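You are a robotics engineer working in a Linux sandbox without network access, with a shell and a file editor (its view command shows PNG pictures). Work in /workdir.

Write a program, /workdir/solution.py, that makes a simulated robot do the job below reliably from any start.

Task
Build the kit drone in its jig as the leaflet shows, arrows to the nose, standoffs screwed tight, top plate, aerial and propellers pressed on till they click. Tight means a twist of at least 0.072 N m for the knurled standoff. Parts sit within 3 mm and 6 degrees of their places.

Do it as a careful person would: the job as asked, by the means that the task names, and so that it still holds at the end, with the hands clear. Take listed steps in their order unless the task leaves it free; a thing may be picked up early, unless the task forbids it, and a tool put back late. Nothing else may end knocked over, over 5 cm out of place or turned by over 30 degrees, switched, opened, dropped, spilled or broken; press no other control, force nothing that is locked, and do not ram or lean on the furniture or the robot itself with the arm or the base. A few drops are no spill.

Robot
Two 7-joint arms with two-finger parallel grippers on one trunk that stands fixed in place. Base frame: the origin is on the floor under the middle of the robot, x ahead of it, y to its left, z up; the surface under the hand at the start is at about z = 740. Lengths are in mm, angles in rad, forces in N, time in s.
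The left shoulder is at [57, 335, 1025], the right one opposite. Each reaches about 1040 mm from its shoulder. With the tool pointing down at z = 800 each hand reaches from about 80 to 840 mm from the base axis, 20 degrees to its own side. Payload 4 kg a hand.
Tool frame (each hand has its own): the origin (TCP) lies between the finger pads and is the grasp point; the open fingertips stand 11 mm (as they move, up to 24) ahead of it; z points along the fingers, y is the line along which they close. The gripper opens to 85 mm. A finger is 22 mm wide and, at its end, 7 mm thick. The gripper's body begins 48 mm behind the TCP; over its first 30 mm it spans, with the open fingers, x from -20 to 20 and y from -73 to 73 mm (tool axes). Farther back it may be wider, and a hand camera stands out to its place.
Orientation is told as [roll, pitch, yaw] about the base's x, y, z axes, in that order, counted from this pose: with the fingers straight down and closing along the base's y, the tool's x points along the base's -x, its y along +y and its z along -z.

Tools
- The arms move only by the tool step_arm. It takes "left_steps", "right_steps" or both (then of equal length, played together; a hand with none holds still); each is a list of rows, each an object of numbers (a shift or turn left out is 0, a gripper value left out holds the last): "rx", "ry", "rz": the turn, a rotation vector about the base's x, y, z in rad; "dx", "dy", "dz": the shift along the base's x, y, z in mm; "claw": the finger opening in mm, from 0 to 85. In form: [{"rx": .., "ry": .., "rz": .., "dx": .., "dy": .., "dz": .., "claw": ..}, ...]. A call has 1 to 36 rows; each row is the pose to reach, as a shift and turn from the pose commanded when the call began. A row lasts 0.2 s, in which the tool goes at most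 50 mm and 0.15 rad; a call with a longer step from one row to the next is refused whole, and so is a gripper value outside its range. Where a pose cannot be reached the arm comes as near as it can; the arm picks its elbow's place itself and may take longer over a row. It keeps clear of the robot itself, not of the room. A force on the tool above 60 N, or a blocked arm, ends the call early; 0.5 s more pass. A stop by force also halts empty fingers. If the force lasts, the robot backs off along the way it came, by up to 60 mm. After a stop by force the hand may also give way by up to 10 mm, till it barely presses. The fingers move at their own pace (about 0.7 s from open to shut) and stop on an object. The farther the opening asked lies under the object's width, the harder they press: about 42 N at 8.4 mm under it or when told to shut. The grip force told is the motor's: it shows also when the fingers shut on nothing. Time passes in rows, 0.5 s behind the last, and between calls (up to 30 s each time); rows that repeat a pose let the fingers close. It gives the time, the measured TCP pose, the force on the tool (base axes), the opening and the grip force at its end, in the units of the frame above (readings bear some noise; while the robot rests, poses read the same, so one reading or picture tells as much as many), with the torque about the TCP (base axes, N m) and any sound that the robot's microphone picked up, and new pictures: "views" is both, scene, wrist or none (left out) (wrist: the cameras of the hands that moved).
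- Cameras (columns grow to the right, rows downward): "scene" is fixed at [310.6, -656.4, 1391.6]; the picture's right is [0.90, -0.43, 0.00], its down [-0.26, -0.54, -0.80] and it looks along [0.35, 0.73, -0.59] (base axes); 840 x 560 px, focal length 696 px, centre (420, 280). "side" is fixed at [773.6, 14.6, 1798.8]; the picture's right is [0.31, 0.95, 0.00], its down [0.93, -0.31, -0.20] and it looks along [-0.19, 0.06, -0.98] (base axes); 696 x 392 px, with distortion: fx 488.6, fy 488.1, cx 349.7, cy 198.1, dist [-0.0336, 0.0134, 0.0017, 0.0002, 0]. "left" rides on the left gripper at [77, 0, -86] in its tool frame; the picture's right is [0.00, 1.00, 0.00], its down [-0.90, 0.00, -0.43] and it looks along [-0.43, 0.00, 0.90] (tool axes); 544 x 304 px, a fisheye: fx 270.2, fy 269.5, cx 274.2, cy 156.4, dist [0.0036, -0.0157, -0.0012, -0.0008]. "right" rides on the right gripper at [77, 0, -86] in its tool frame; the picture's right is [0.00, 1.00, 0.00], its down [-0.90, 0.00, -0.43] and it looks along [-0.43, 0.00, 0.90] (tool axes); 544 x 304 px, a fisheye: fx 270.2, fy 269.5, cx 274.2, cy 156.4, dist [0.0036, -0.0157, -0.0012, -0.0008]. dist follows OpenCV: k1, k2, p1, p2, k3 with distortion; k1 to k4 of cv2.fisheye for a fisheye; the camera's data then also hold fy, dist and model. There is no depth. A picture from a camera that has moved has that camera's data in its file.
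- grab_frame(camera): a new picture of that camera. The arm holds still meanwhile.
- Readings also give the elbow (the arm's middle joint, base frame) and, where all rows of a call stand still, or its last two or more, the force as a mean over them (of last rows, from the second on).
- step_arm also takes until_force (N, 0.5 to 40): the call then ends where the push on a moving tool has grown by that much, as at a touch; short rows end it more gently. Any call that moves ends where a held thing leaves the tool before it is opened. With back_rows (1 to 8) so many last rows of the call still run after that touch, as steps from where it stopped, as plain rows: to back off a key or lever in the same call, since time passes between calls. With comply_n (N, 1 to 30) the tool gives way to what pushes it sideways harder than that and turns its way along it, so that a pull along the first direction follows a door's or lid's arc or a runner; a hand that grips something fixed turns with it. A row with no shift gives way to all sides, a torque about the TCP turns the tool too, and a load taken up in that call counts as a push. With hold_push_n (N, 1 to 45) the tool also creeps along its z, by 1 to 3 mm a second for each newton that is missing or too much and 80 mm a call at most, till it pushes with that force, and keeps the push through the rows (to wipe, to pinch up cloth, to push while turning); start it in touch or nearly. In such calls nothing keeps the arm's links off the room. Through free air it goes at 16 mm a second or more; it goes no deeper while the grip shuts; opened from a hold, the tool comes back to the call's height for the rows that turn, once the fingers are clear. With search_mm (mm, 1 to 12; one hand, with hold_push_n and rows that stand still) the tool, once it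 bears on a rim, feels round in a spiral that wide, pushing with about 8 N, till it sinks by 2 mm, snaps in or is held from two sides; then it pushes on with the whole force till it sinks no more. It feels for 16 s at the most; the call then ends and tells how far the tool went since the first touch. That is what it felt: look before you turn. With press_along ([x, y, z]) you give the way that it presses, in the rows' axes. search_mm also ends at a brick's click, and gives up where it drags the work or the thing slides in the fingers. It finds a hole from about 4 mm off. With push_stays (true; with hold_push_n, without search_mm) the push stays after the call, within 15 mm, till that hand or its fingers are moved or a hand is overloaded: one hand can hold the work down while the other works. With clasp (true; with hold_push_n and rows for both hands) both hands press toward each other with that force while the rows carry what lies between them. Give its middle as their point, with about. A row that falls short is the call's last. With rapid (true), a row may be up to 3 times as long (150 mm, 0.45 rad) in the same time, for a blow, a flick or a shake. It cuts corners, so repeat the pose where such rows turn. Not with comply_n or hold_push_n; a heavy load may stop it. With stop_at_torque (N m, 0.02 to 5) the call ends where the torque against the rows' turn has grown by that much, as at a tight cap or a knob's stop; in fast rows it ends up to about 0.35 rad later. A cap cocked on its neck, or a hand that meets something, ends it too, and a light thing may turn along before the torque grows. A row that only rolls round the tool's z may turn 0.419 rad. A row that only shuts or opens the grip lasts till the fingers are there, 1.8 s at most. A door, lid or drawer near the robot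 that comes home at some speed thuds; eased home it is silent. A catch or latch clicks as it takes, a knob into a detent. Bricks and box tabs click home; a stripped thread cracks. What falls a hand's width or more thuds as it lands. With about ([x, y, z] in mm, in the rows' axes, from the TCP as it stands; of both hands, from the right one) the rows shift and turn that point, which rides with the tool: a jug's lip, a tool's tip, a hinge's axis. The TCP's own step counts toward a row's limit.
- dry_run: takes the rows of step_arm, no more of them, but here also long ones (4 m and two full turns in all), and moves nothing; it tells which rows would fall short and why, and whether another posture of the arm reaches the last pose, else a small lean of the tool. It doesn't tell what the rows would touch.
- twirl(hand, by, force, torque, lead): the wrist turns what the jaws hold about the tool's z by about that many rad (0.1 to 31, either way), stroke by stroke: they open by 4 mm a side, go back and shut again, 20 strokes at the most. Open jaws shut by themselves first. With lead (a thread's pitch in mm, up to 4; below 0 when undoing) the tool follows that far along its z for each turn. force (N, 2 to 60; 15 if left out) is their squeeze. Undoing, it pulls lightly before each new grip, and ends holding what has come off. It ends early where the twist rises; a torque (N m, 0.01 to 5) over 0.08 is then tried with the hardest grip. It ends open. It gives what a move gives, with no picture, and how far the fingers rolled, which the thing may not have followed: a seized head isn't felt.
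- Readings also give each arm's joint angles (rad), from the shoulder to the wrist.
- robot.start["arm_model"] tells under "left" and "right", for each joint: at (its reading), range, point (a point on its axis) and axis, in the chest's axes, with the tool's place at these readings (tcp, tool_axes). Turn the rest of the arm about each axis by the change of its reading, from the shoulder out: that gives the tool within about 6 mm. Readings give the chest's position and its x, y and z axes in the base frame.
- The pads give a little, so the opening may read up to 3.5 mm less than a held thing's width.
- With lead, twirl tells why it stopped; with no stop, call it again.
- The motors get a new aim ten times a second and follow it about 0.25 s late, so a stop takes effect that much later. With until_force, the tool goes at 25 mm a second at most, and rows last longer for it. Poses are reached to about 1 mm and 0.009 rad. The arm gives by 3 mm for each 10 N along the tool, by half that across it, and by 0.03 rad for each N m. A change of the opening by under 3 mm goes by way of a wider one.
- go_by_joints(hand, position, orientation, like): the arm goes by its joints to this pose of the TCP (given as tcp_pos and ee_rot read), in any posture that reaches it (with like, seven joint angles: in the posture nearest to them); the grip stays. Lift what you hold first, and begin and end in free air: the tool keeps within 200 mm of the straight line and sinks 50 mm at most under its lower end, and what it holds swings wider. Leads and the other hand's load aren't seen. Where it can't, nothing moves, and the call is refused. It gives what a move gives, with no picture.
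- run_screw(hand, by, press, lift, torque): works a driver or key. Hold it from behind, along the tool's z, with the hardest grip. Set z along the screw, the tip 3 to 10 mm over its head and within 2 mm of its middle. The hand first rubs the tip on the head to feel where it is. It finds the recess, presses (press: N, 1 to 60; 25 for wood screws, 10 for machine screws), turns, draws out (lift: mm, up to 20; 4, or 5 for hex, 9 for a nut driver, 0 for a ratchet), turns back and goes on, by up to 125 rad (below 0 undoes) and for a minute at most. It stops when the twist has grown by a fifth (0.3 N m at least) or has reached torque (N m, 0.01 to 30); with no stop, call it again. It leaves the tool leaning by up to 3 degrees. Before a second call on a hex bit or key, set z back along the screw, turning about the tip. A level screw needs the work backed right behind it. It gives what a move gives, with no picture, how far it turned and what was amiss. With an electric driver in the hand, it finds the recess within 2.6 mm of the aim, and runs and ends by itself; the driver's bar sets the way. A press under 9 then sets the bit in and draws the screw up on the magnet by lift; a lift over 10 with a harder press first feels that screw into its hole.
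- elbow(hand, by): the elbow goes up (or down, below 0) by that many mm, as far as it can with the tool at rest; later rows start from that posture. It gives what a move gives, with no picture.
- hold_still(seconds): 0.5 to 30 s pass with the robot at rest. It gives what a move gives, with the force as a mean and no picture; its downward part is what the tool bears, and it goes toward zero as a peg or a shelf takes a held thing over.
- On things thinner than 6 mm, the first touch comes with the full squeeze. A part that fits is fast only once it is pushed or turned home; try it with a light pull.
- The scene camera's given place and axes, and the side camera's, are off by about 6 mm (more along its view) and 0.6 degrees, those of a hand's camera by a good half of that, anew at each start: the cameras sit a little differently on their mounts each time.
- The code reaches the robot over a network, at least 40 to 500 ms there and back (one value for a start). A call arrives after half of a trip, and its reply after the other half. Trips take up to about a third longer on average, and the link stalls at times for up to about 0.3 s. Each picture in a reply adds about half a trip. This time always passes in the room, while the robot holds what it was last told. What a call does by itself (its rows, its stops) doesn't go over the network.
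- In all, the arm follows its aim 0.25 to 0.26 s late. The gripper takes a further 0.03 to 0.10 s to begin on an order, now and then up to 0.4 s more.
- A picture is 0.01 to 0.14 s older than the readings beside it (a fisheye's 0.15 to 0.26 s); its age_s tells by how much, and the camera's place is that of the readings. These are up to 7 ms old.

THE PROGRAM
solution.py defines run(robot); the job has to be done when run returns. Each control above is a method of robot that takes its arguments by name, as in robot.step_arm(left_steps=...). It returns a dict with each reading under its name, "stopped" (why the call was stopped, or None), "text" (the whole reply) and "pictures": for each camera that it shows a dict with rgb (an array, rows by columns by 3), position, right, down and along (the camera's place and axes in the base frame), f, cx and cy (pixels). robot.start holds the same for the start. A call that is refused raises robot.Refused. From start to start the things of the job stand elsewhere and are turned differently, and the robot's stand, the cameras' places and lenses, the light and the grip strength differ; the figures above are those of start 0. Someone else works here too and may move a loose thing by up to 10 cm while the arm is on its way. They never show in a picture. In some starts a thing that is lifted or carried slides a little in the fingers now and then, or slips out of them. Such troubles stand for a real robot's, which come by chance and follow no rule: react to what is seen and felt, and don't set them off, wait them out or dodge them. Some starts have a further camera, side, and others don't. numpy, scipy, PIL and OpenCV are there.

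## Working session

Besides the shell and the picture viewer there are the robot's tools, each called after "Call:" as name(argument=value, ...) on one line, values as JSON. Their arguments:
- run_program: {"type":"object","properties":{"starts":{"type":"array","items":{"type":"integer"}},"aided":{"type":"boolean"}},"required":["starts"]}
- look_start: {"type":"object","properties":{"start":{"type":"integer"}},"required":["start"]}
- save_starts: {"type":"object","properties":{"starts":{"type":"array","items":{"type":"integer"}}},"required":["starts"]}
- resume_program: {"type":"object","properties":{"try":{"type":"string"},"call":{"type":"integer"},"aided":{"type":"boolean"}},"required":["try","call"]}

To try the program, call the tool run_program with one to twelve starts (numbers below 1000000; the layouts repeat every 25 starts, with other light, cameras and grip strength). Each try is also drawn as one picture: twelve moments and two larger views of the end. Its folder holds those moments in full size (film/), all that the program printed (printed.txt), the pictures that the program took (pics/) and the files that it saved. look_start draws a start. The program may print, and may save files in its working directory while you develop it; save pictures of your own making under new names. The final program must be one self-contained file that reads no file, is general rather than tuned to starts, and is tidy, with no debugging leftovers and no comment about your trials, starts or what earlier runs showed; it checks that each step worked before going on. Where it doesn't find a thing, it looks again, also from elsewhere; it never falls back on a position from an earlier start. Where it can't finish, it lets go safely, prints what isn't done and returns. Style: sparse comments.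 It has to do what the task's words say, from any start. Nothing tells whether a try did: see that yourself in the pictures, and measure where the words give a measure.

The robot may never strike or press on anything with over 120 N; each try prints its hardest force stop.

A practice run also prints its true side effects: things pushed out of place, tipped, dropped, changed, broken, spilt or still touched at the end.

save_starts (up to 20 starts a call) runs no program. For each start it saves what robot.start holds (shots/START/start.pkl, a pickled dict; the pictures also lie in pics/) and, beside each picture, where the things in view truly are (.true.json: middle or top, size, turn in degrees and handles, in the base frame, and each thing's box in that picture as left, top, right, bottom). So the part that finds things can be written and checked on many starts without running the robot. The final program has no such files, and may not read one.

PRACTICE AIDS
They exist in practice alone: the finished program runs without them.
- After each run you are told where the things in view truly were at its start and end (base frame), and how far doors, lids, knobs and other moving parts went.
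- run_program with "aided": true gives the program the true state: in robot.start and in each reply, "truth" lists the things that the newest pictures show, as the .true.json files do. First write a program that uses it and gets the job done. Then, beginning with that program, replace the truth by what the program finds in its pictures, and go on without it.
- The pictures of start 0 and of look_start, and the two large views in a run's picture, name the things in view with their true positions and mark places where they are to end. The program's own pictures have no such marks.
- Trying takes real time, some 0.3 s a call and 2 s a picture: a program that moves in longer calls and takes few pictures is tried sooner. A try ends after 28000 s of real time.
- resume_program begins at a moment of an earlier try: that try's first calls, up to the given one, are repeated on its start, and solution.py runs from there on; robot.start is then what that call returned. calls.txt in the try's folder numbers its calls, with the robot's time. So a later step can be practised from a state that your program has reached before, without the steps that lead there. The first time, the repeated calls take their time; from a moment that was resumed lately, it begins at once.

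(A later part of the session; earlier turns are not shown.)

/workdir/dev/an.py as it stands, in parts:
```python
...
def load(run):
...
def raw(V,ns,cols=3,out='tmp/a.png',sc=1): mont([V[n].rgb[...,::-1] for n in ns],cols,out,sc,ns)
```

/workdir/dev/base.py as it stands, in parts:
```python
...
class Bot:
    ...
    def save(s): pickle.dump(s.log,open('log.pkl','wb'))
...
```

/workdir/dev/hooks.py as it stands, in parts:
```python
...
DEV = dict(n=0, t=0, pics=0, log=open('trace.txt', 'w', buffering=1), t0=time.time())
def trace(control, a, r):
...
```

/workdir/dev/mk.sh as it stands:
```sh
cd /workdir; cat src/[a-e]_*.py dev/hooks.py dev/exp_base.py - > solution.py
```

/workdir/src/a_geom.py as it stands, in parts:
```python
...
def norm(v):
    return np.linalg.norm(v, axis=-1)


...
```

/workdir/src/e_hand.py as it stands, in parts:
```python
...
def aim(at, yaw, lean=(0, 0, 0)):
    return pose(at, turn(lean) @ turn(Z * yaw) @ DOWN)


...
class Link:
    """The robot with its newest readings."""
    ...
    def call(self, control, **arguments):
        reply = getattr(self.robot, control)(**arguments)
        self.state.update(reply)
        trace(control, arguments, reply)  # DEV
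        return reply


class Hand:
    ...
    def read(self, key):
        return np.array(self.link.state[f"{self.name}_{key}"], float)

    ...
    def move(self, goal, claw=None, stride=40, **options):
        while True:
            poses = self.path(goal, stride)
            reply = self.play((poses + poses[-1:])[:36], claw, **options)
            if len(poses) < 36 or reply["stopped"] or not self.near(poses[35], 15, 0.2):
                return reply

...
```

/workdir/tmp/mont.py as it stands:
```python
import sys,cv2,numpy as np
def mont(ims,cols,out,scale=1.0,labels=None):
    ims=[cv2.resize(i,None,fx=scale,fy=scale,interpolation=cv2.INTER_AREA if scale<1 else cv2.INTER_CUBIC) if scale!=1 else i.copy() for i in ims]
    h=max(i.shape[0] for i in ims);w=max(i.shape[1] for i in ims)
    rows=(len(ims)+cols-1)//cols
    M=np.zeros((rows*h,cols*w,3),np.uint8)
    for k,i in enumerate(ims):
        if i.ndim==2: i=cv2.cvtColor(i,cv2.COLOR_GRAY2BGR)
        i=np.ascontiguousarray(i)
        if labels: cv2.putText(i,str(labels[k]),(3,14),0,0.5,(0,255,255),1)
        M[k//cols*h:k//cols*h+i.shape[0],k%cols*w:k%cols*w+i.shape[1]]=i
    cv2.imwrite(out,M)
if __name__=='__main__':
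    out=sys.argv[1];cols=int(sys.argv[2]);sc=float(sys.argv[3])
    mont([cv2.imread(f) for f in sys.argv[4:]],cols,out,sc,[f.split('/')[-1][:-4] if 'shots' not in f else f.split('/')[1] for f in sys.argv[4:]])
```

```bash
cd /workdir && sed -n '58,76p' runs/015_start0/trace.txt | cut -c1-250; python - <<'E'
exec(open('dev/an.py').read())
V=load(15);print(list(V))
ns=list(V)[-4:-1];raw(V,ns,3)
E
```

```text
58 t=1037.3 step_arm right n=6 {} d=[  31.44 -157.89    3.07] claw=None p=[562.2, -168.8, 891.8] r=[-0.002, 0.0, -1.572] F=[0.2, 0.9, -0.7] M=[0.03, 0.03, -0.02] o=24.0 g=0.1 q=[0.199, 0.667, -0.185, 1.436, 0.131, 1.054, 1.157] 
59 t=1038.6 step_arm right n=3 {} d=[  1.91  -0.   -50.  ] claw=23.7 p=[563.5, -169.4, 841.0] r=[-0.004, -0.002, -1.574] F=[-0.4, -0.5, 0.1] M=[0.0, -0.03, 0.03] o=24.0 g=0.1 
60 t=1039.8 hold_still right n=0 {'seconds': 0.5} p=[563.7, -169.4, 841.4] r=[-0.002, -0.002, -1.574] F=[-0.3, -0.5, 0.3] M=[-0.03, -0.02, 0.03] o=24.0 g=0.1 
61 t=1039.8 grab_frame right n=0 {} 
62 t=1041.6 step_arm right n=4 {} d=[  0.61  -0.   -55.72] claw=None p=[564.2, -168.8, 784.5] r=[-0.004, -0.002, -1.574] F=[0.9, -0.1, -0.3] M=[-0.03, -0.03, 0.02] o=24.0 g=0.1 
63 t=1042.7 step_arm right n=2 {} d=[ 0.    0.   -3.21] claw=None p=[565.2, -170.5, 780.0] r=[-0.004, -0.002, -1.574] F=[0.4, -0.2, -0.1] M=[0.01, 0.0, -0.01] o=24.0 g=0.1 
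64 t=1043.8 step_arm right n=2 {} d=[0.01 0.68 1.29] claw=None p=[567.4, -169.3, 782.8] r=[-0.002, -0.002, -1.574] F=[-1.2, 0.2, 0.4] M=[0.01, 0.02, -0.03] o=24.0 g=0.1 
65 t=1044.9 step_arm right n=2 {} d=[-2.16  0.01 -0.41] claw=None p=[564.3, -169.8, 782.3] r=[-0.002, -0.002, -1.574] F=[-0.4, 1.1, -0.1] M=[0.0, 0.02, 0.01] o=24.0 g=0.1 
66 t=1046.2 step_arm right n=2 {} d=[0. 0. 0.] claw=4.699999999999999 p=[564.4, -169.8, 782.4] r=[-0.002, -0.002, -1.574] F=[0.0, 0.2, -0.8] M=[0.01, 0.03, 0.01] o=13.9 g=36.5 
67 t=1048.5 step_arm right n=8 {} d=[ -0.29  -0.53 100.55] claw=None p=[563.7, -168.9, 883.1] r=[-0.002, -0.002, -1.574] F=[-0.7, 0.7, 0.2] M=[0.03, 0.0, -0.04] o=13.9 g=37.9 q=[0.204, 0.679, -0.175, 1.442, 0.129, 1.035, 1.161] 
68 t=1049.7 hold_still right n=0 {'seconds': 0.5} p=[563.6, -169.0, 882.8] r=[-0.002, -0.002, -1.574] F=[0.2, -0.3, -0.2] M=[-0.03, 0.0, 0.01] o=13.9 g=37.5 
69 t=1049.7 grab_frame right n=0 {} 
70 t=1052.2 step_arm right n=7 {} d=[124.36 158.51 -15.55] claw=None p=[690.1, -12.4, 868.2] r=[-0.002, -0.007, -0.965] F=[-0.1, 0.0, 0.0] M=[-0.02, 0.01, 0.0] o=13.9 g=37.1 q=[0.426, 1.206, -0.265, 0.377, 0.255, 1.571, 1.653] 
71 t=1053.9 step_arm right n=5 {} d=[ -0.86   1.24 -51.63] claw=None p=[687.9, -10.0, 814.9] r=[-0.002, -0.007, -0.967] F=[-0.2, -0.1, -0.2] M=[0.01, 0.02, -0.01] o=13.9 g=36.9 q=[0.417, 1.229, -0.264, 0.503, 0.258, 1.428, 1.63] 
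72 t=1055.0 step_arm right n=2 {} d=[ 0.36 -0.52  0.56] claw=None p=[688.8, -10.2, 815.7] r=[-0.002, -0.007, -0.967] F=[0.1, 0.0, 0.3] M=[0.02, 0.02, 0.0] o=13.9 g=37.7 
73 t=1056.2 hold_still right n=0 {'seconds': 0.5} p=[688.9, -10.2, 815.9] r=[-0.002, -0.007, -0.967] F=[-0.7, -0.4, -0.6] M=[-0.03, 0.0, 0.01] o=13.9 g=37.5 
74 t=1056.2 grab_frame right n=0 {} 
75 t=1058.5 step_arm right n=18 {'until_force': 3} d=[ -0.04  -0.03 -20.  ] claw=None p=[689.7, -8.9, 812.7] r=[-0.002, -0.007, -0.967] F=[-0.2, 0.6, -0.7] M=[-0.05, -0.02, 0.02] o=13.9 g=38.0 q=[0.419, 1.239, -0.262, 0.482, 0.257, 1.436, 1.634] stop
76 t=1059.4 step_arm right n=1 {} d=[ 0.  0. -3.] claw=None p=[689.2, -9.3, 812.5] r=[0.0, -0.007, -0.967] F=[-0.5, -0.1, 3.7] M=[0.0, 0.02, -0.01] o=13.9 g=37.3 
[3, 10, 16, 27, 31, 37, 42, 57, 61, 69, 74, 95]
```

View /workdir/tmp/a.png

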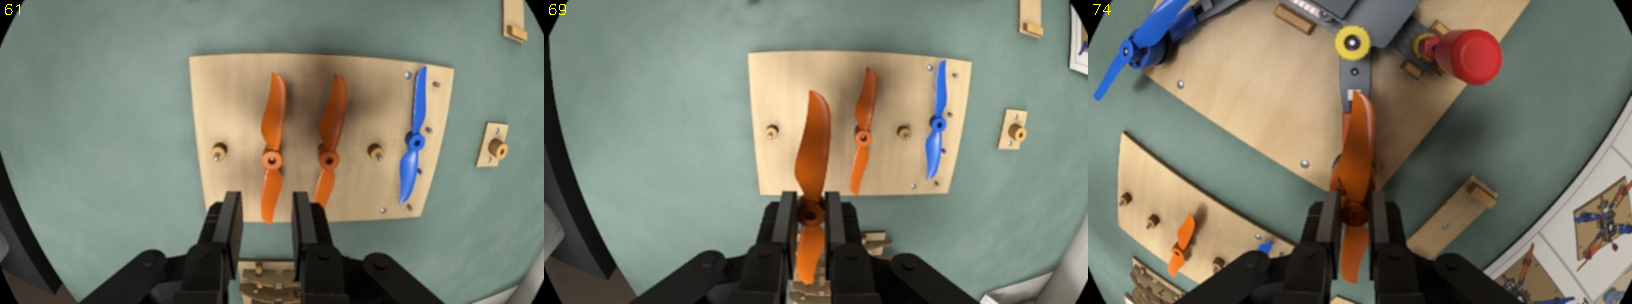

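```bash
cd /workdir && cat > tmp/pe.py <<'E'
import re,glob,numpy as np
np.set_printoptions(suppress=True,precision=2,linewidth=170)
num=lambda s:np.array([float(x) for x in re.findall(r'-?\d+\.?\d*',s)])
for f in sorted(glob.glob('runs/0[01]*/trace.txt')):
    prev={};E={'left':[],'right':[]}
    for l in open(f):
        m=re.match(r'(\d+) t=\S+ (\w+) (\w+) ',l)
        if not m or ' p=' not in l: continue
        h=m[3];p=num(re.search(r' p=\[(.*?)\]',l)[1]);F=num(re.search(r' F=\[(.*?)\]',l)[1])
        ok=np.linalg.norm(F)<2.5 and 'stopped' not in l
        if m[2]=='step_arm' and ok and prev.get(h) is not None:
            d=num(re.search(r' d=\[(.*?)\]',l)[1])
            if abs(d).max()>0: E[h].append(np.r_[int(m[1]),np.linalg.norm(d),p-prev[h]-d])
        prev[h]=p if ok else None
    for h,e in E.items():
        if len(e)<5: continue
        e=np.array(e);s=e[:,1]<6;x=e[:,2:].clip(-4,4)
        print(f[5:8],h,len(e),'rms small',np.sqrt((x[s]**2).mean(0)),'big',np.sqrt((x[~s]**2).mean(0)),'ac',(x[1:]*x[:-1]).mean()/(x**2).mean())
E
python tmp/pe.py; cut -c1-175 runs/006_start0/trace.txt | sed -n '1,60p' | awk '{$2="";$3="";print}' | sed 's/F=.*//'
```

```text
005 left 48 rms small [0.46 0.51 0.35] big [0.95 1.06 0.79] ac -0.26492862381129495
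007 left 16 rms small [0.79 0.54 0.66] big [1.36 0.99 0.73] ac -0.5401355251195351
007 right 8 rms small [0.19 0.24 0.12] big [0.87 0.83 1.58] ac -0.21287524230773264
011 right 32 rms small [0.48 0.71 0.6 ] big [1.25 1.85 1.76] ac -0.33504613115344545
012 left 30 rms small [0.45 0.75 0.59] big [0.98 1.15 1.45] ac -0.27571014402610655
013 right 11 rms small [0.91 0.89 0.37] big [1.8  1.99 2.33] ac 0.26775796002560515
014 left 16 rms small [0.47 0.65 0.58] big [1.02 1.48 1.44] ac -0.1705285329231762
014 right 10 rms small [0.52 0.92 0.24] big [1.67 0.69 1.9 ] ac -0.07963744714739922
015 right 29 rms small [0.9  0.67 0.81] big [1.25 1.34 1.64] ac -0.21351838893614447
1   left n=17 {} d=[ -96. -107.4 -142.9] claw=None p=[450.8, 200.8, 849.0] r=[0.004, -0.002, 2.002] 
```

```bash
cd /workdir && ls runs/006_start0; head -c 5000 runs/006_start0/printed.txt; sed -n '1,42p' runs/015_start0/trace.txt | awk '{$2="";$4="";print}' | sed 's/F=.*//' | grep -v grab
```

```text
calls.txt
film
film.png
pics
printed.txt
solution.py
trace.txt
dx 0.2 [ 450.9  200.9  849.2    2.    -2.  2002. ]
[[ 0.   0.   0.   0.   0.9  0.9  1.6  1.6  1.6  2.6  2.7  2.7  2.7  2.7  2.7  2.7]
 [ 0.   0.   0.   0.  -0.6 -0.5 -0.9 -0.9 -0.8 -1.5 -1.5 -1.5 -1.5 -1.5 -1.5 -1.5]
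 [ 0.  -0.1  0.   0.   0.  -0.1 -0.1 -0.1 -0.1  0.9  0.9  0.9  0.9  0.9  0.9  0.9]
 [ 0.   2.   2.   2.   2.   2.   2.   2.   2.   2.   2.   2.   2.   2.   2.   2. ]
 [ 0.   0.   0.   0.   0.   0.   0.   0.   0.   0.   0.   0.   0.   0.   0.   0. ]
 [ 0.   0.   0.   0.   0.   0.   0.   0.   0.   0.   0.   0.   0.   0.   0.   0. ]]
dx -0.2 [ 453.6  199.4  850.1    4.    -2.  2002. ]
[[ 0.  -0.9  0.  -1.  -1.  -1.  -1.  -1.  -1.9 -1.9 -1.9 -1.9 -2.8 -2.7 -2.7 -3.2]
 [ 0.   0.6  0.   0.5  0.5  0.5  0.5  0.5  0.9  0.8  0.8  0.8  1.1  1.   1.   0.5]
 [ 0.  -0.1  0.2  0.   0.1  0.   0.   0.   0.   0.   0.   0.   0.  -0.1 -0.1  0.1]
 [ 0.   0.   0.   0.   0.   0.   0.   0.   0.   0.   0.   0.   0.   0.   0.   0. ]
 [ 0.   0.   0.   0.   0.   0.   0.   0.   0.   0.   0.   0.   0.   0.   0.   0. ]
 [ 0.   0.   0.   0.   0.   0.   0.   0.   0.   0.   0.   0.   0.   0.   0.   0. ]]
dy 0.2 [ 450.4  199.9  850.3    4.    -2.  2002. ]
[[ 0.   0.  -0.9 -0.8 -0.9 -0.9  0.3  0.6 -0.2 -0.1 -0.1  0.3  0.3  0.2]
 [ 0.   0.   1.4  1.3  1.3  1.4  0.7  1.9  2.1  2.   2.1  3.2  3.1  2.9]
 [ 0.  -0.1 -0.2 -0.1 -0.2 -0.2 -0.1 -1.4 -1.3 -1.2 -0.6 -0.4 -0.4 -1.1]
 [ 0.   0.   0.   0.   0.   0.   0.   0.   0.   0.   0.   0.   0.   0. ]
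 [ 0.   0.   0.   0.   0.   0.   0.   0.   0.   0.   0.   0.   0.   0. ]
 [ 0.   0.   0.   0.   0.   0.   0.   0.   0.   0.   0.   0.   0.   0. ]]
dz -0.2 [ 450.6  202.8  849.2    4.    -2.  2002. ]
[[ 0.   0.  -0.4 -0.3 -0.4 -0.3 -0.2 -0.3 -1.4 -0.3 -1.2 -0.9 -0.9 -0.9]
 [ 0.   0.  -1.  -0.9 -0.9 -0.8 -0.8 -0.8 -0.5 -1.1 -0.6 -0.6 -0.6 -0.6]
 [ 0.   0.  -0.2 -0.1 -0.1 -1.3 -1.2 -1.2 -2.1 -0.9 -2.8 -2.4 -2.5 -2.4]
 [ 0.   0.   0.   0.   0.   0.   0.   0.   0.   0.   0.  -2.   0.   0. ]
 [ 0.   0.   0.   0.   0.   0.   0.   0.   0.   0.  -2.   0.   0.   0. ]
 [ 0.   0.   0.   0.   0.   0.   0.   0.   0.   0.   0.   0.   0.   0. ]]
rx 0.002 [ 449.7  202.2  846.8    4.    -2.  2002. ]
[[  0.    0.    0.    0.    0.    0.    0.    0.    1.2   1.1   1.6   1.5   1.5   1.5]
 [  0.    0.    0.    0.1  -0.1  -0.1  -0.1  -0.1  -0.8  -0.7   0.4   0.3   0.3   0. ]
 [  0.    0.   -0.1  -0.1   0.    0.    0.    0.    0.6   0.6   0.7   0.9   0.6  -0.5]
 [  0.    0.    0.   -8.   -8.   -8.   -8.   -8.  -14.  -14.  -14.   -9.   -9.  -16. ]
 [  0.    0.    0.   -7.   -5.   -7.   -7.   -7.  -12.  -12.  -12.  -19.  -19.  -24. ]
 [  0.    0.    0.    0.    0.    0.    0.    0.    0.    0.    0.    0.    0.    0. ]]
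rz 0.002 [ 450.4  202.6  846.3  -12.   -26.  2002. ]
[[ 0.   0.1  0.1  0.1  0.8 -0.1  0.   0.   0.  -0.6  0.2  0.1  0.1  0.1]
 [ 0.   0.   0.   0.  -0.6 -0.1 -0.1 -0.1 -0.1 -1.   0.   0.   0.   0. ]
 [ 0.   0.1  0.1  0.   0.3 -0.2 -0.1 -0.1 -0.1  0.2  0.2  0.2  0.2  0.2]
 [ 0.   0.   0.   0.   0.   0.   0.   0.  -1.  -1.  -1.  -1.   0.   0. ]
 [ 0.   0.   0.   0.   0.   0.   0.   0.   0.   0.   0.   0.   0.   0. ]
 [ 0.   0.   0.   8.   8.   8.   8.   8.  18.  18.  18.  18.  26.  26. ]]
dz -5 [ 450.9  202.8  841.2  -10.   -26.  2028. ]
[[  0.   -0.9  -0.2  -0.3  -0.7  -0.3  -0.3  -0.2  -1.   -0.9  -0.7   0. ]
 [  0.   -0.7  -0.4   0.    0.1   0.    0.2  -0.9  -0.9  -1.    0.5  -1. ]
 [  0.   -4.5  -9.  -13.3 -19.3 -24.9 -28.9 -34.5 -39.1 -44.3 -49.1 -54.4]
 [  0.    0.   -2.   -2.   -2.    0.    0.    0.    0.   -2.    0.   -2. ]
 [  0.    0.    0.    0.    0.    0.    0.    0.    0.    0.    0.    0. ]
 [  0.    0.    0.    0.    0.    0.    0.    0.    0.    0.    0.    0. ]]
dz 5 [ 449.9  202.3  791.3  -12.   -26.  2028. ]
[[ 0.  -0.4  0.1 -0.2  0.   0.   0.2  0.7  0.5  1.   0.2  0.9]
 [ 0.  -1.  -0.1 -0.3  0.5 -1.  -0.1 -0.1 -0.2  0.   0.1  0.5]
 [ 0.   5.2 10.3 16.3 20.5 25.6 31.1 36.  40.1 46.  50.3 55.1]
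 [ 0.   0.   2.   0.  -1.  -1.   0.   0.   0.   0.   0.   0. ]
 [ 0.   0.   0.   1.   0.   0.   2.   0.   0.   0.   1.   0. ]
 [ 0.   0.   0.   0.   0.   0.   0.   0.   0.   0.   0.   0. ]]
1  step_arm  n=15 {} d=[438.2 315.2 -60.93] claw=25.6 p=[767.0, -165.3, 889.9] r=[0.002, -0.147, -0.002] 
2  hold_still  n=0 {'seconds': 0.5} p=[766.9, -165.2, 889.4] r=[0.002, -0.147, -0.002] 
4  step_arm  n=4 {} d=[ 0. 0.25 -56. ] claw=None p=[766.5, -164.7, 834.5] r=[0.002, -0.147, -0.002] 
5  step_arm  n=2 {} d=[ 0.05 0. -4.34] claw=None p=[765.9, -163.9, 829.5] r=[0.002, -0.147, -0.002] 
6  step_arm  n=2 {} d=[ 0.55 -0.05 0.08] claw=None p=[766.8, -164.3, 829.2] r=[0.002, -0.145, -0.002] 
7  step_arm  n=2 {} d=[0. 0. 0.] claw=6.6 p=[766.8, -164.4, 829.3] r=[0.002, -0.147, -0.002] 
8  step_arm  n=7 {} d=[-0.2 0.11 89.63] claw=None p=[767.3, -164.1, 920.0] r=[0.002, -0.145, -0.002] 
9  hold_still  n=0 {'seconds': 0.5} p=[767.4, -164.2, 920.2] r=[0.002, -0.147, -0.002] 
11  step_arm  n=8 {} d=[-96.04 235.01 -16.08] claw=None p=[671.9, 72.4, 904.1] r=[0.002, -0.145, -0.002] 
12  step_arm  n=5 {} d=[ -0.63 -1.23 -51.2 ] claw=None p=[671.0, 69.6, 852.0] r=[0.002, -0.145, -0.002] 
13  step_arm  n=2 {} d=[0. 0.47 0. ] claw=None p=[670.2, 69.9, 851.2] r=[0.002, -0.147, -0.002] 
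14  step_arm  n=2 {} d=[0.15 0.18 0.45] claw=None p=[670.3, 70.1, 852.6] r=[0.002, -0.147, -0.002] 
15  hold_still  n=0 {'seconds': 0.5} p=[670.3, 70.1, 852.5] r=[0.002, -0.145, -0.002] 
17  step_arm  n=20 {'until_force': 3} d=[ 0. 0. -22.] claw=None p=[670.9, 70.3, 845.8] r=[0.007, -0.147, -0.002] 
18  step_arm  n=1 {} d=[ 0. 0. -3.] claw=None p=[671.2, 69.9, 845.7] r=[0.003, -0.143, 0.0] 
19  step_arm  n=1 {} d=[-0.8 0.07 -3. ] claw=None p=[670.8, 70.2, 844.3] r=[0.003, -0.148, -0.002] 
20  step_arm  n=1 {} d=[-0.4 -0.23 -3. ] claw=None p=[670.5, 69.6, 843.3] r=[0.005, -0.152, -0.002] 
21  step_arm  n=1 {} d=[-0.1 0.37 -3. ] claw=None p=[670.5, 69.9, 842.9] r=[0.004, -0.152, -0.004] 
22  step_arm  n=1 {} d=[-0.1 0.07 -3. ] claw=None p=[670.6, 70.2, 839.3] r=[0.002, -0.153, -0.002] 
23  step_arm  n=1 {} d=[1.14 0.74 4.08] claw=None p=[671.1, 70.3, 839.3] r=[0.0, -0.147, -0.002] 
24  step_arm  n=2 {} d=[0. 0. 0.] claw=30.0 p=[671.1, 70.3, 839.3] r=[0.002, -0.148, -0.002] 
25  step_arm  n=3 {} d=[-0.21 -0.22 59.99] claw=None p=[671.2, 70.8, 897.8] r=[0.002, -0.148, -0.002] 
26  hold_still  n=0 {'seconds': 0.5} p=[671.3, 70.6, 897.8] r=[0.002, -0.147, -0.002] 
28  step_arm  n=15 {} d=[-144.6 -239.59 -6.53] claw=None p=[524.0, -169.1, 888.3] r=[-0.002, 0.002, -1.576] 
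29  step_arm  n=3 {} d=[ 2.09 -0.01 -47.03] claw=23.7 p=[526.2, -166.9, 839.7] r=[-0.004, 0.002, -1.574] 
30  hold_still  n=0 {'seconds': 0.5} p=[526.4, -166.9, 839.9] r=[-0.002, 0.002, -1.574] 
32  step_arm  n=4 {} d=[ -0. -1.85 -54.43] claw=None p=[527.6, -170.2, 787.1] r=[-0.004, 0.002, -1.574] 
33  step_arm  n=2 {} d=[-0.42 0.37 -4.73] claw=None p=[527.1, -169.5, 781.7] r=[-0.002, 0.002, -1.574] 
34  step_arm  n=2 {} d=[0. 0. 0.] claw=4.699999999999999 p=[527.1, -169.5, 781.8] r=[-0.002, 0.002, -1.574] 
35  step_arm  n=8 {} d=[ 0.47 -0.22 99.97] claw=None p=[528.6, -171.0, 882.3] r=[-0.002, 0.002, -1.574] 
36  hold_still  n=0 {'seconds': 0.5} p=[528.4, -171.1, 881.9] r=[-0.002, 0.002, -1.574] 
38  step_arm  n=6 {} d=[ 4.88 159.72 -15.4 ] claw=None p=[532.2, -9.6, 867.5] r=[-0.002, 0.007, -2.183] 
39  step_arm  n=5 {} d=[ 0.58 -0.4 -51.55] claw=None p=[533.9, -11.5, 815.5] r=[-0.002, 0.007, -2.183] 
40  step_arm  n=2 {} d=[-0.55 0.39 0. ] claw=None p=[533.3, -10.9, 815.7] r=[-0.002, 0.007, -2.183] 
41  hold_still  n=0 {'seconds': 0.5} p=[533.2, -11.0, 815.5] r=[-0.002, 0.007, -2.183] 
```

```bash
cd /workdir && bash dev/mk.sh <<'E'
def run(robot):
    L=Link(robot);l,r=Hand(L,'left'),Hand(L,'right')
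    l.move(aim((520,230,880),1.0));r.move(aim((620,-150,880),-.3))
    rng=np.random.default_rng(1);c=np.zeros(3);out=[]
    P=list(rng.uniform(-1.5,1.5,(70,3)));P+=P[:10]+[np.array([.3,.2,-z]) for z in np.arange(0,20,1.)]
    for p in P:
        d=p-c;c=p;row=[dict(dx=d[0],dy=d[1],dz=d[2])]*2
        L.call('step_arm',left_steps=row,right_steps=row)
        out.append(np.r_[c,l.read('tcp_pos'),r.read('tcp_pos'),l.read('ee_rot'),r.read('ee_rot')])
    np.save('out.npy',out);print(robot.start['pictures']['scene']['right'],robot.start['pictures']['scene']['along'],time.time()-DEV['t0'],time.strftime('%X'))
E
```

```text
(no output)
```

Call:
run_program(starts=[0,1,2,3,4,5], aided=true)

```text
start 0: the program ran to its end; ended at 114 s after 102 calls; force stops 0; side effects: none; picture: runs/016_start0/film.png
truly, at the start (base frame, mm): bottom plate middle [782.0, 226.0, 751.0], turned 4.0 degrees; motor arm middle [525.0, 272.0, 756.0], turned -100.0 degrees; motor arm middle [454.0, 158.0, 756.0], turned -103.0 degrees; motor arm middle [624.0, 299.0, 756.0], turned 152.0 degrees; motor arm middle [720.0, 422.0, 756.0], turned 74.0 degrees; motor board middle [603.0, 207.0, 744.0], turned 59.0 degrees; flight controller middle [337.0, 306.0, 744.0], turned 11.0 degrees; flight camera middle [665.0, 219.0, 749.0], turned 116.0 degrees; knurled standoff middle [710.0, -337.0, 756.0], turned -71.0 degrees; knurled standoff middle [709.0, -63.0, 756.0], turned -155.0 degrees; knurled standoff middle [456.0, -140.0, 756.0], turned 129.0 degrees; knurled standoff middle [818.0, -128.0, 756.0], turned -158.0 degrees; top plate middle [776.0, -20.0, 756.0], turned 0.0 degrees; plug-in aerial middle [771.0, -165.0, 784.0], turned -90.0 degrees; push-on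 propeller middle [565.0, -170.0, 761.0], turned -90.0 degrees; push-on propeller middle [527.0, -170.0, 761.0], turned -90.0 degrees
truly, at the end (base frame, mm): bottom plate middle [782.0, 226.0, 751.0], turned 4.0 degrees; motor arm middle [525.0, 272.0, 756.0], turned -100.0 degrees; motor arm middle [454.0, 158.0, 756.0], turned -103.0 degrees; motor arm middle [624.0, 299.0, 756.0], turned 152.0 degrees; motor arm middle [720.0, 422.0, 756.0], turned 74.0 degrees; motor board middle [603.0, 207.0, 744.0], turned 59.0 degrees; flight controller middle [337.0, 306.0, 744.0], turned 11.0 degrees; flight camera middle [665.0, 219.0, 749.0], turned 116.0 degrees; knurled standoff middle [710.0, -337.0, 756.0], turned -71.0 degrees; knurled standoff middle [709.0, -63.0, 756.0], turned -155.0 degrees; knurled standoff middle [456.0, -140.0, 756.0], turned 129.0 degrees; knurled standoff middle [818.0, -128.0, 756.0], turned -158.0 degrees; top plate middle [776.0, -20.0, 756.0], turned 0.0 degrees; plug-in aerial middle [771.0, -165.0, 784.0], turned -90.0 degrees; push-on propeller middle [565.0, -170.0, 761.0], turned -90.0 degrees; push-on propeller middle [527.0, -170.0, 761.0], turned -90.0 degrees
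[ 0.9  -0.43  0.  ] [ 0.35  0.73 -0.59] 63.299816846847534 14:05:17

start 1: the program ran to its end; ended at 129 s after 102 calls; force stops 0; side effects: none; picture: runs/016_start1/film.png
truly, at the start (base frame, mm): bottom plate middle [708.0, 100.0, 751.0], turned 17.0 degrees; motor arm middle [413.0, 211.0, 756.0], turned -159.0 degrees; motor arm middle [356.0, -89.0, 756.0], turned -94.0 degrees; motor arm middle [586.0, 151.0, 756.0], turned -75.0 degrees; motor arm middle [492.0, 301.0, 756.0], turned -169.0 degrees; motor board middle [391.0, 121.0, 744.0], turned 36.0 degrees; flight controller middle [746.0, 267.0, 744.0], turned -111.0 degrees; flight camera middle [806.0, 222.0, 749.0], turned -174.0 degrees; knurled standoff middle [793.0, -331.0, 756.0], turned 37.0 degrees; knurled standoff middle [572.0, 78.0, 756.0], turned 77.0 degrees; knurled standoff middle [402.0, -402.0, 756.0], turned -180.0 degrees; knurled standoff middle [618.0, -219.0, 756.0], turned 44.0 degrees; top plate middle [725.0, -162.0, 756.0], turned -3.0 degrees; plug-in aerial middle [721.0, -315.0, 784.0], turned -90.0 degrees; push-on propeller middle [515.0, -320.0, 761.0], turned -90.0 degrees; push-on propeller middle [477.0, -320.0, 761.0], turned -90.0 degrees
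truly, at the end (base frame, mm): bottom plate middle [708.0, 100.0, 751.0], turned 17.0 degrees; motor arm middle [413.0, 211.0, 756.0], turned -159.0 degrees; motor arm middle [356.0, -89.0, 756.0], turned -94.0 degrees; motor arm middle [586.0, 151.0, 756.0], turned -75.0 degrees; motor arm middle [492.0, 301.0, 756.0], turned -169.0 degrees; motor board middle [391.0, 121.0, 744.0], turned 36.0 degrees; flight controller middle [746.0, 267.0, 744.0], turned -111.0 degrees; flight camera middle [806.0, 222.0, 749.0], turned -174.0 degrees; knurled standoff middle [793.0, -331.0, 756.0], turned 37.0 degrees; knurled standoff middle [572.0, 78.0, 756.0], turned 77.0 degrees; knurled standoff middle [402.0, -402.0, 756.0], turned -180.0 degrees; knurled standoff middle [618.0, -219.0, 756.0], turned 44.0 degrees; top plate middle [725.0, -162.0, 756.0], turned -3.0 degrees; plug-in aerial middle [721.0, -315.0, 784.0], turned -90.0 degrees; push-on propeller middle [515.0, -320.0, 761.0], turned -90.0 degrees; push-on propeller middle [477.0, -320.0, 761.0], turned -90.0 degrees
[-0.94 -0.35  0.  ] [ 0.26 -0.7  -0.66] 62.77763819694519 14:05:44

start 2: the program ran to its end; ended at 141 s after 102 calls; force stops 0; side effects: none; picture: runs/016_start2/film.png
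truly, at the start (base frame, mm): bottom plate middle [719.0, 114.0, 751.0], turned 7.0 degrees; motor arm middle [345.0, 208.0, 756.0], turned -29.0 degrees; motor arm middle [469.0, 396.0, 756.0], turned 30.0 degrees; motor arm middle [513.0, 202.0, 756.0], turned 149.0 degrees; motor arm middle [816.0, 341.0, 756.0], turned 134.0 degrees; motor board middle [599.0, 320.0, 744.0], turned -57.0 degrees; flight controller middle [680.0, 261.0, 744.0], turned -76.0 degrees; flight camera middle [609.0, 188.0, 749.0], turned 124.0 degrees; knurled standoff middle [648.0, -126.0, 756.0], turned 12.0 degrees; knurled standoff middle [778.0, -250.0, 756.0], turned 99.0 degrees; knurled standoff middle [647.0, -323.0, 756.0], turned 156.0 degrees; knurled standoff middle [679.0, -191.0, 756.0], turned 118.0 degrees; top plate middle [728.0, -62.0, 756.0], turned 9.0 degrees; plug-in aerial middle [721.0, -215.0, 784.0], turned -90.0 degrees; push-on propeller middle [515.0, -220.0, 761.0], turned -90.0 degrees; push-on propeller middle [477.0, -220.0, 761.0], turned -90.0 degrees
truly, at the end (base frame, mm): bottom plate middle [719.0, 114.0, 751.0], turned 7.0 degrees; motor arm middle [345.0, 208.0, 756.0], turned -29.0 degrees; motor arm middle [469.0, 396.0, 756.0], turned 30.0 degrees; motor arm middle [513.0, 202.0, 756.0], turned 149.0 degrees; motor arm middle [816.0, 341.0, 756.0], turned 134.0 degrees; motor board middle [599.0, 320.0, 744.0], turned -57.0 degrees; flight controller middle [680.0, 261.0, 744.0], turned -76.0 degrees; flight camera middle [609.0, 188.0, 749.0], turned 124.0 degrees; knurled standoff middle [648.0, -126.0, 756.0], turned 12.0 degrees; knurled standoff middle [778.0, -250.0, 756.0], turned 99.0 degrees; knurled standoff middle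 [647.0, -323.0, 756.0], turned 156.0 degrees; knurled standoff middle [679.0, -191.0, 756.0], turned 118.0 degrees; top plate middle [728.0, -62.0, 756.0], turned 9.0 degrees; plug-in aerial middle [721.0, -215.0, 784.0], turned -90.0 degrees; push-on propeller middle [515.0, -220.0, 761.0], turned -90.0 degrees; push-on propeller middle [477.0, -220.0, 761.0], turned -90.0 degrees
[0.92 0.39 0.  ] [-0.27  0.65 -0.71] 71.56262612342834 14:05:25

start 3: the program ran to its end; ended at 115 s after 103 calls; force stops 0; side effects: none; picture: runs/016_start3/film.png
truly, at the start (base frame, mm): bottom plate middle [762.0, 11.0, 751.0], turned 11.0 degrees; motor arm middle [438.0, 50.0, 756.0], turned 87.0 degrees; motor arm middle [576.0, 205.0, 756.0], turned 68.0 degrees; motor arm middle [775.0, 179.0, 756.0], turned -157.0 degrees; motor arm middle [443.0, -173.0, 756.0], turned 16.0 degrees; motor board middle [648.0, 83.0, 744.0], turned -136.0 degrees; flight controller middle [566.0, 77.0, 744.0], turned 152.0 degrees; flight camera middle [501.0, 19.0, 749.0], turned -165.0 degrees; knurled standoff middle [694.0, -483.0, 756.0], turned -50.0 degrees; knurled standoff middle [818.0, -382.0, 756.0], turned -118.0 degrees; knurled standoff middle [720.0, -283.0, 756.0], turned 161.0 degrees; knurled standoff middle [827.0, -490.0, 756.0], turned 39.0 degrees; top plate middle [776.0, -220.0, 756.0], turned 0.0 degrees; plug-in aerial middle [771.0, -365.0, 784.0], turned -90.0 degrees; push-on propeller middle [565.0, -370.0, 761.0], turned -90.0 degrees; push-on propeller middle [511.0, -382.0, 753.0], turned -85.0 degrees
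truly, at the end (base frame, mm): bottom plate middle [762.0, 11.0, 751.0], turned 11.0 degrees; motor arm middle [438.0, 50.0, 756.0], turned 87.0 degrees; motor arm middle [576.0, 205.0, 756.0], turned 68.0 degrees; motor arm middle [775.0, 179.0, 756.0], turned -157.0 degrees; motor arm middle [443.0, -173.0, 756.0], turned 16.0 degrees; motor board middle [648.0, 83.0, 744.0], turned -136.0 degrees; flight controller middle [566.0, 77.0, 744.0], turned 152.0 degrees; flight camera middle [501.0, 19.0, 749.0], turned -165.0 degrees; knurled standoff middle [694.0, -483.0, 756.0], turned -50.0 degrees; knurled standoff middle [818.0, -382.0, 756.0], turned -118.0 degrees; knurled standoff middle [720.0, -283.0, 756.0], turned 161.0 degrees; knurled standoff middle [827.0, -490.0, 756.0], turned 39.0 degrees; top plate middle [776.0, -220.0, 756.0], turned 0.0 degrees; plug-in aerial middle [771.0, -365.0, 784.0], turned -90.0 degrees; push-on propeller middle [565.0, -370.0, 761.0], turned -90.0 degrees; push-on propeller middle [511.0, -382.0, 753.0], turned -85.0 degrees
[-0.93  0.37  0.  ] [-0.25 -0.63 -0.74] 63.03934454917908 14:05:15

start 4: the program ran to its end; ended at 124 s after 102 calls; force stops 0; side effects: none; picture: runs/016_start4/film.png
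truly, at the start (base frame, mm): bottom plate middle [815.0, 175.0, 751.0], turned 9.0 degrees; motor arm middle [562.0, -123.0, 756.0], turned 8.0 degrees; motor arm middle [632.0, 283.0, 756.0], turned 74.0 degrees; motor arm middle [647.0, 181.0, 756.0], turned 169.0 degrees; motor arm middle [432.0, 73.0, 756.0], turned -67.0 degrees; motor board middle [512.0, 9.0, 744.0], turned -46.0 degrees; flight controller middle [696.0, 266.0, 744.0], turned 101.0 degrees; flight camera middle [533.0, 109.0, 749.0], turned 159.0 degrees; knurled standoff middle [474.0, -81.0, 756.0], turned -155.0 degrees; knurled standoff middle [699.0, -118.0, 756.0], turned -47.0 degrees; knurled standoff middle [544.0, 62.0, 756.0], turned -171.0 degrees; knurled standoff middle [507.0, -224.0, 756.0], turned -126.0 degrees; top plate middle [823.0, -68.0, 756.0], turned -2.0 degrees; plug-in aerial middle [821.0, -215.0, 784.0], turned -90.0 degrees; push-on propeller middle [615.0, -220.0, 761.0], turned -90.0 degrees; push-on propeller middle [577.0, -220.0, 761.0], turned -90.0 degrees
truly, at the end (base frame, mm): bottom plate middle [815.0, 175.0, 751.0], turned 9.0 degrees; motor arm middle [562.0, -123.0, 756.0], turned 8.0 degrees; motor arm middle [632.0, 283.0, 756.0], turned 74.0 degrees; motor arm middle [647.0, 181.0, 756.0], turned 169.0 degrees; motor arm middle [432.0, 73.0, 756.0], turned -67.0 degrees; motor board middle [512.0, 9.0, 744.0], turned -46.0 degrees; flight controller middle [696.0, 266.0, 744.0], turned 101.0 degrees; flight camera middle [533.0, 109.0, 749.0], turned 159.0 degrees; knurled standoff middle [474.0, -81.0, 756.0], turned -155.0 degrees; knurled standoff middle [699.0, -118.0, 756.0], turned -47.0 degrees; knurled standoff middle [544.0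, 62.0, 756.0], turned -171.0 degrees; knurled standoff middle [507.0, -224.0, 756.0], turned -126.0 degrees; top plate middle [823.0, -68.0, 756.0], turned -2.0 degrees; plug-in aerial middle [821.0, -215.0, 784.0], turned -90.0 degrees; push-on propeller middle [615.0, -220.0, 761.0], turned -90.0 degrees; push-on propeller middle [577.0, -220.0, 761.0], turned -90.0 degrees
[-0.93 -0.37  0.  ] [ 0.27 -0.67 -0.69] 64.31220054626465 14:05:17

start 5: the program ran to its end; ended at 112 s after 102 calls; force stops 0; side effects: none; picture: runs/016_start5/film.png
truly, at the start (base frame, mm): bottom plate middle [731.0, 61.0, 751.0], turned 0.0 degrees; motor arm middle [566.0, 130.0, 756.0], turned -94.0 degrees; motor arm middle [391.0, 65.0, 756.0], turned 178.0 degrees; motor arm middle [642.0, 162.0, 756.0], turned -109.0 degrees; motor arm middle [477.0, 199.0, 756.0], turned 46.0 degrees; motor board middle [748.0, 315.0, 744.0], turned -1.0 degrees; flight controller middle [766.0, 245.0, 744.0], turned -160.0 degrees; flight camera middle [666.0, 286.0, 749.0], turned 48.0 degrees; knurled standoff middle [343.0, -64.0, 756.0], turned -38.0 degrees; knurled standoff middle [402.0, -102.0, 756.0], turned -113.0 degrees; knurled standoff middle [648.0, -397.0, 756.0], turned 9.0 degrees; knurled standoff middle [428.0, -71.0, 756.0], turned -85.0 degrees; top plate middle [726.0, -120.0, 756.0], turned 0.0 degrees; plug-in aerial middle [721.0, -265.0, 784.0], turned -90.0 degrees; push-on propeller middle [515.0, -270.0, 761.0], turned -90.0 degrees; push-on propeller middle [435.0, -265.0, 745.0], turned -79.0 degrees
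truly, at the end (base frame, mm): bottom plate middle [731.0, 61.0, 751.0], turned 0.0 degrees; motor arm middle [566.0, 130.0, 756.0], turned -94.0 degrees; motor arm middle [391.0, 65.0, 756.0], turned 178.0 degrees; motor arm middle [642.0, 162.0, 756.0], turned -109.0 degrees; motor arm middle [477.0, 199.0, 756.0], turned 46.0 degrees; motor board middle [748.0, 315.0, 744.0], turned -1.0 degrees; flight controller middle [766.0, 245.0, 744.0], turned -160.0 degrees; flight camera middle [666.0, 286.0, 749.0], turned 48.0 degrees; knurled standoff middle [343.0, -64.0, 756.0], turned -38.0 degrees; knurled standoff middle [402.0, -102.0, 756.0], turned -113.0 degrees; knurled standoff middle [648.0, -397.0, 756.0], turned 9.0 degrees; knurled standoff middle [428.0, -71.0, 756.0], turned -85.0 degrees; top plate middle [726.0, -120.0, 756.0], turned 0.0 degrees; plug-in aerial middle [721.0, -265.0, 784.0], turned -90.0 degrees; push-on propeller middle [515.0, -270.0, 761.0], turned -90.0 degrees; push-on propeller middle [435.0, -265.0, 745.0], turned -79.0 degrees
[ 0.88 -0.48  0.  ] [ 0.34  0.62 -0.71] 57.11830973625183 14:05:39
```

```bash
cd /workdir && cat > tmp/lat.py <<'E'
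import numpy as np
from scipy.optimize import minimize
np.set_printoptions(suppress=True,precision=2,linewidth=170)
g=np.arange(-1.6,1.6,.04);K=np.stack(np.meshgrid(g,g,g[40:]),-1).reshape(-1,3);K=K[(np.linalg.norm(K,axis=1)>.5)&(np.linalg.norm(K,axis=1)<1.6)]
for s in range(6):
  o=np.load(f'runs/016_start{s}/out.npy')
  for h in (3,6):
    c,p=o[:80,:3],o[:80,h:h+3];e=p-c;e-=e.mean(0)
    A=abs(np.exp(2j*np.pi*(p-p.mean(0))@K.T).mean(0));res=[]
    for k in range(3):
        i=A.argmax();res.append(f'{K[i]} {A[i]:.2f}');A[(np.linalg.norm(K-K[i],axis=1)<.4)|(np.linalg.norm(K+K[i],axis=1)<.4)]=0
    print(s,h,'sd',e.std(0),'ac',((e[1:]*e[:-1]).mean()/(e**2).mean()).round(2),((e[5:]*e[:-5]).mean()/(e**2).mean()).round(2),'rep',(p[70:80]-p[:10]).std().round(2),*res)
E
python tmp/lat.py
```

```text
0 3 sd [0.58 0.59 0.42] ac 0.51 0.18 rep 0.66 [-0.4  -0.68  0.24] 0.35 [ 0.44 -1.2   0.92] 0.32 [0.36 1.16 0.8 ] 0.31
0 6 sd [0.59 0.47 0.72] ac 0.57 0.16 rep 0.61 [ 0.36 -0.28  0.24] 0.41 [ 0.2  -1.16  0.28] 0.37 [ 0.88 -0.64  0.92] 0.34
1 3 sd [0.45 0.47 0.46] ac 0.38 0.01 rep 0.61 [ 0.36 -1.44  0.32] 0.34 [1.16 0.96 0.52] 0.34 [0.88 0.08 0.92] 0.33
1 6 sd [0.47 0.46 0.44] ac 0.27 0.07 rep 0.6 [-0.92 -0.4   0.08] 0.41 [-1.32  0.64  0.16] 0.35 [-0.92 -0.44  0.6 ] 0.32
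2 3 sd [0.43 0.41 0.44] ac 0.35 0.07 rep 0.59 [-0.32  0.92  0.96] 0.31 [-0.28 -1.32  0.28] 0.30 [-0.92 -0.44  0.16] 0.30
2 6 sd [0.42 0.41 0.55] ac 0.41 0.13 rep 0.81 [-0.2  -0.64  0.8 ] 0.37 [-0.52 -1.28  0.52] 0.32 [0.64 0.64 0.6 ] 0.31
3 3 sd [0.45 0.45 0.4 ] ac 0.48 0.08 rep 0.68 [-0.28 -0.8   0.08] 0.36 [ 0.4  -0.44  0.72] 0.35 [ 0.2  -1.2   0.92] 0.34
3 6 sd [0.39 0.45 0.45] ac 0.35 -0.05 rep 0.62 [-0.16 -0.72  0.36] 0.33 [ 0.32 -0.52  0.84] 0.30 [-0.12  1.04  0.56] 0.29
4 3 sd [0.53 0.41 0.47] ac 0.41 0.13 rep 0.63 [-0.04 -1.52  0.4 ] 0.34 [ 0.68 -1.12  0.48] 0.33 [-0.52  0.84  0.84] 0.31
4 6 sd [0.52 0.4  0.4 ] ac 0.45 0.12 rep 0.6 [ 0.   -0.52  0.08] 0.34 [ 0.56 -1.32  0.4 ] 0.34 [-0.4   0.52  0.44] 0.33
5 3 sd [0.38 0.36 0.38] ac 0.35 0.15 rep 0.43 [-0.56  0.44  1.36] 0.33 [-0.68 -1.36  0.04] 0.33 [-0.2  -1.16  0.12] 0.33
5 6 sd [0.33 0.35 0.35] ac 0.31 0.16 rep 0.44 [ 0.88 -0.48  0.  ] 0.36 [-1.28  0.52  0.2 ] 0.35 [-0.84 -0.84  1.  ] 0.33
```

```bash
cd /workdir && sed -i 's/(p-p.mean(0))@K.T/np.diff(p,axis=0)@K.T/' tmp/lat.py && python tmp/lat.py | cut -c1-4,52-; python - <<'E'
import numpy as np
np.set_printoptions(suppress=True,precision=2,linewidth=170)
for s,h in((0,6),(5,3)):
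  o=np.load(f'/workdir/runs/016_start{s}/out.npy');e=o[:,h:h+3]-o[:,:3];e-=e.mean(0)
  print(np.c_[np.diff(o[:,:3],axis=0),np.diff(o[:,h:h+3],axis=0),e[1:]][np.r_[20:32,82:94]])
for s in range(6):
  o=np.load(f'/workdir/runs/016_start{s}/out.npy')
  for h in (3,6):
    e=o[:80,h:h+3]-o[:80,:3];e-=e.mean(0);d=np.diff(o[:80,:3],axis=0)
    A=np.c_[d[1:].ravel(),d[:-1].ravel(),e[1:-1].ravel(),e[:-2].ravel()];k=np.linalg.lstsq(A,e[2:].ravel())[0];print(s,h,k,(A@k-e[2:].ravel()).std().round(2),end=' | ')
E
```

```text
0 3   -0.76  0.04] 0.49 [-1.32 -0.44  0.  ] 0.41 [1.36 0.76 0.28] 0.40
0 6  0.12 0.88] 0.44 [-0.96  1.16  0.2 ] 0.40 [ 0.88 -0.4   0.08] 0.39
1 3   -0.04  0.92] 0.55 [ 0.36 -0.8   0.04] 0.45 [0.92 0.24 0.  ] 0.44
1 6 1.08 0.08] 0.45 [-0.28  0.84  0.04] 0.41 [0.72 0.28 0.04] 0.41
2 3 2  0.84  0.04] 0.46 [-0.96 -0.36  0.12] 0.42 [-1.12  0.68  0.12] 0.40
2 6 8  0.88  0.  ] 0.46 [ 0.   -0.04  0.88] 0.42 [0.8  0.52 0.4 ] 0.38
3 3 2 -0.88  0.04] 0.50 [-0.92  0.4   0.  ] 0.44 [0.   0.   0.88] 0.43
3 6 88  0.36  0.  ] 0.43 [0.32 0.8  0.  ] 0.41 [-0.08 -0.04  0.84] 0.38
4 3 4  0.84  0.04] 0.47 [-0.12  0.04  0.8 ] 0.42 [ 0.4  -0.92  1.04] 0.39
4 6 0.   0.88] 0.38 [0.64 0.88 0.96] 0.36 [0.28 1.44 0.32] 0.35
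5 3 4 -0.8   0.  ] 0.55 [0.04 0.   0.92] 0.50 [-0.44 -0.84  0.92] 0.44
5 6  0.76 0.04] 0.51 [-0.28  1.04  0.04] 0.43 [-0.6   0.28  0.04] 0.37
[[ 1.34  2.49 -1.09  1.3   2.3  -1.8  -0.38  0.56 -0.23]
 [-1.51 -0.59  1.57 -1.8  -1.    1.7  -0.67  0.15 -0.1 ]
 [ 2.25 -1.47 -0.97  1.8  -1.8  -1.1  -1.11 -0.18 -0.23]
 [-0.21  0.82  0.32  0.1   0.1   0.2  -0.8  -0.9  -0.35]
 [-2.61  0.75  0.99 -2.2   0.8   1.   -0.39 -0.85 -0.34]
 [ 2.41  0.64 -0.78  1.7   1.7  -1.3  -1.1   0.21 -0.87]
 [-1.74 -0.35 -1.35 -1.8  -0.4  -1.7  -1.16  0.16 -1.22]
 [ 1.76 -2.12  1.84  2.   -2.2   1.8  -0.91  0.08 -1.26]
 [-2.    0.94 -1.53 -1.2   1.   -1.4  -0.11  0.14 -1.13]
 [ 1.58 -0.59  0.24  0.8  -0.7   0.   -0.89  0.03 -1.37]
 [-2.06  0.25  0.07 -1.3  -0.4   1.6  -0.14 -0.62  0.15]
 [ 0.3   1.11 -0.12 -0.4   1.5  -0.3  -0.84 -0.23 -0.03]
 [ 0.    0.   -1.    0.1   0.3  -0.8   0.78 -0.53  0.32]
 [ 0.    0.   -1.    0.1   0.1  -1.4   0.88 -0.43 -0.08]
 [ 0.    0.   -1.   -0.2   0.1  -1.2   0.68 -0.33 -0.28]
 [ 0.    0.   -1.   -0.7   0.4  -0.9  -0.02  0.07 -0.18]
 [ 0.    0.   -1.    1.3   0.4  -1.2   1.28  0.47 -0.38]
 [ 0.    0.   -1.   -1.5  -0.7  -0.7  -0.22 -0.23 -0.08]
 [ 0.    0.   -1.    0.    0.1  -1.1  -0.22 -0.13 -0.18]
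 [ 0.    0.   -1.    0.   -0.2  -1.1  -0.22 -0.33 -0.28]
 [ 0.    0.   -1.    0.    0.    0.1  -0.22 -0.33  0.82]
 [ 0.    0.   -1.    0.1   0.3  -1.2  -0.12 -0.03  0.62]
 [ 0.    0.   -1.    0.5   0.7  -1.8   0.38  0.67 -0.18]
 [ 0.    0.   -1.    0.    0.1   0.1   0.38  0.77  0.92]]
[[ 1.34  2.49 -1.09  1.2   2.2  -0.9  -0.68  0.05  0.15]
 [-1.51 -0.59  1.57 -1.4  -0.5   2.3  -0.56  0.14  0.88]
 [ 2.25 -1.47 -0.97  2.7  -1.5  -2.2  -0.11  0.1  -0.35]
 [-0.21  0.82  0.32 -1.    0.6   1.   -0.9  -0.11  0.32]
 [-2.61  0.75  0.99 -1.7   0.8   0.9   0.01 -0.07  0.23]
 [ 2.41  0.64 -0.78  1.7   0.6  -1.4  -0.7  -0.1  -0.39]
 [-1.74 -0.35 -1.35 -1.3  -0.4  -1.   -0.25 -0.15 -0.04]
 [ 1.76 -2.12  1.84  1.6  -2.    1.9  -0.41 -0.03  0.02]
 [-2.    0.94 -1.53 -1.5   1.   -2.3   0.09  0.03 -0.76]
 [ 1.58 -0.59  0.24  1.1  -0.6   0.3  -0.39  0.02 -0.7 ]
 [-2.06  0.25  0.07 -1.3   0.5   0.6   0.37  0.27 -0.17]
 [ 0.3   1.11 -0.12  0.2   0.5   0.3   0.27 -0.35  0.25]
 [ 0.    0.   -1.    0.    0.   -1.1  -0.22  0.35  0.09]
 [ 0.    0.   -1.    0.2   0.   -1.   -0.02  0.35  0.09]
 [ 0.    0.   -1.   -0.1  -0.3  -1.   -0.12  0.05  0.09]
 [ 0.    0.   -1.    0.    0.2  -1.   -0.12  0.25  0.09]
 [ 0.    0.   -1.   -0.3  -0.1  -1.2  -0.42  0.15 -0.11]
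 [ 0.    0.   -1.    0.1   0.   -0.9  -0.32  0.15 -0.01]
 [ 0.    0.   -1.    0.    0.   -1.2  -0.32  0.15 -0.21]
 [ 0.    0.   -1.    0.    0.2  -1.2  -0.32  0.35 -0.41]
 [ 0.    0.   -1.   -0.1   0.   -0.9  -0.42  0.35 -0.31]
 [ 0.    0.   -1.    0.1   0.    0.1  -0.32  0.35  0.79]
 [ 0.    0.   -1.    0.4  -0.2  -1.2   0.08  0.15  0.59]
 [ 0.    0.   -1.   -0.5  -1.1  -1.3  -0.42 -0.95  0.29]]
0 3 [0.05 0.05 0.39 0.23] 0.45 | 0 6 [0.   0.01 0.46 0.18] 0.48 | 1 3 [-0.05 -0.02  0.33  0.09] 0.41 | 1 6 [-0.03 -0.06  0.26  0.12] 0.41 | 2 3 [-0.05  0.    0.31  0.13] 0.38 | 2 6 [-0.04  0.01  0.32  0.13] 0.38 | 3 3 [0.01 0.01 0.45 0.05] 0.38 | 3 6 [0.01 0.   0.29 0.17] 0.39 | 4 3 [-0.04  0.    0.29  0.29] 0.41 | 4 6 [-0.03 -0.02  0.36  0.16] 0.38 | 5 3 [-0.05  0.01  0.32  0.1 ] 0.34 | 5 6 [-0.    0.    0.25  0.13] 0.32 | 
```

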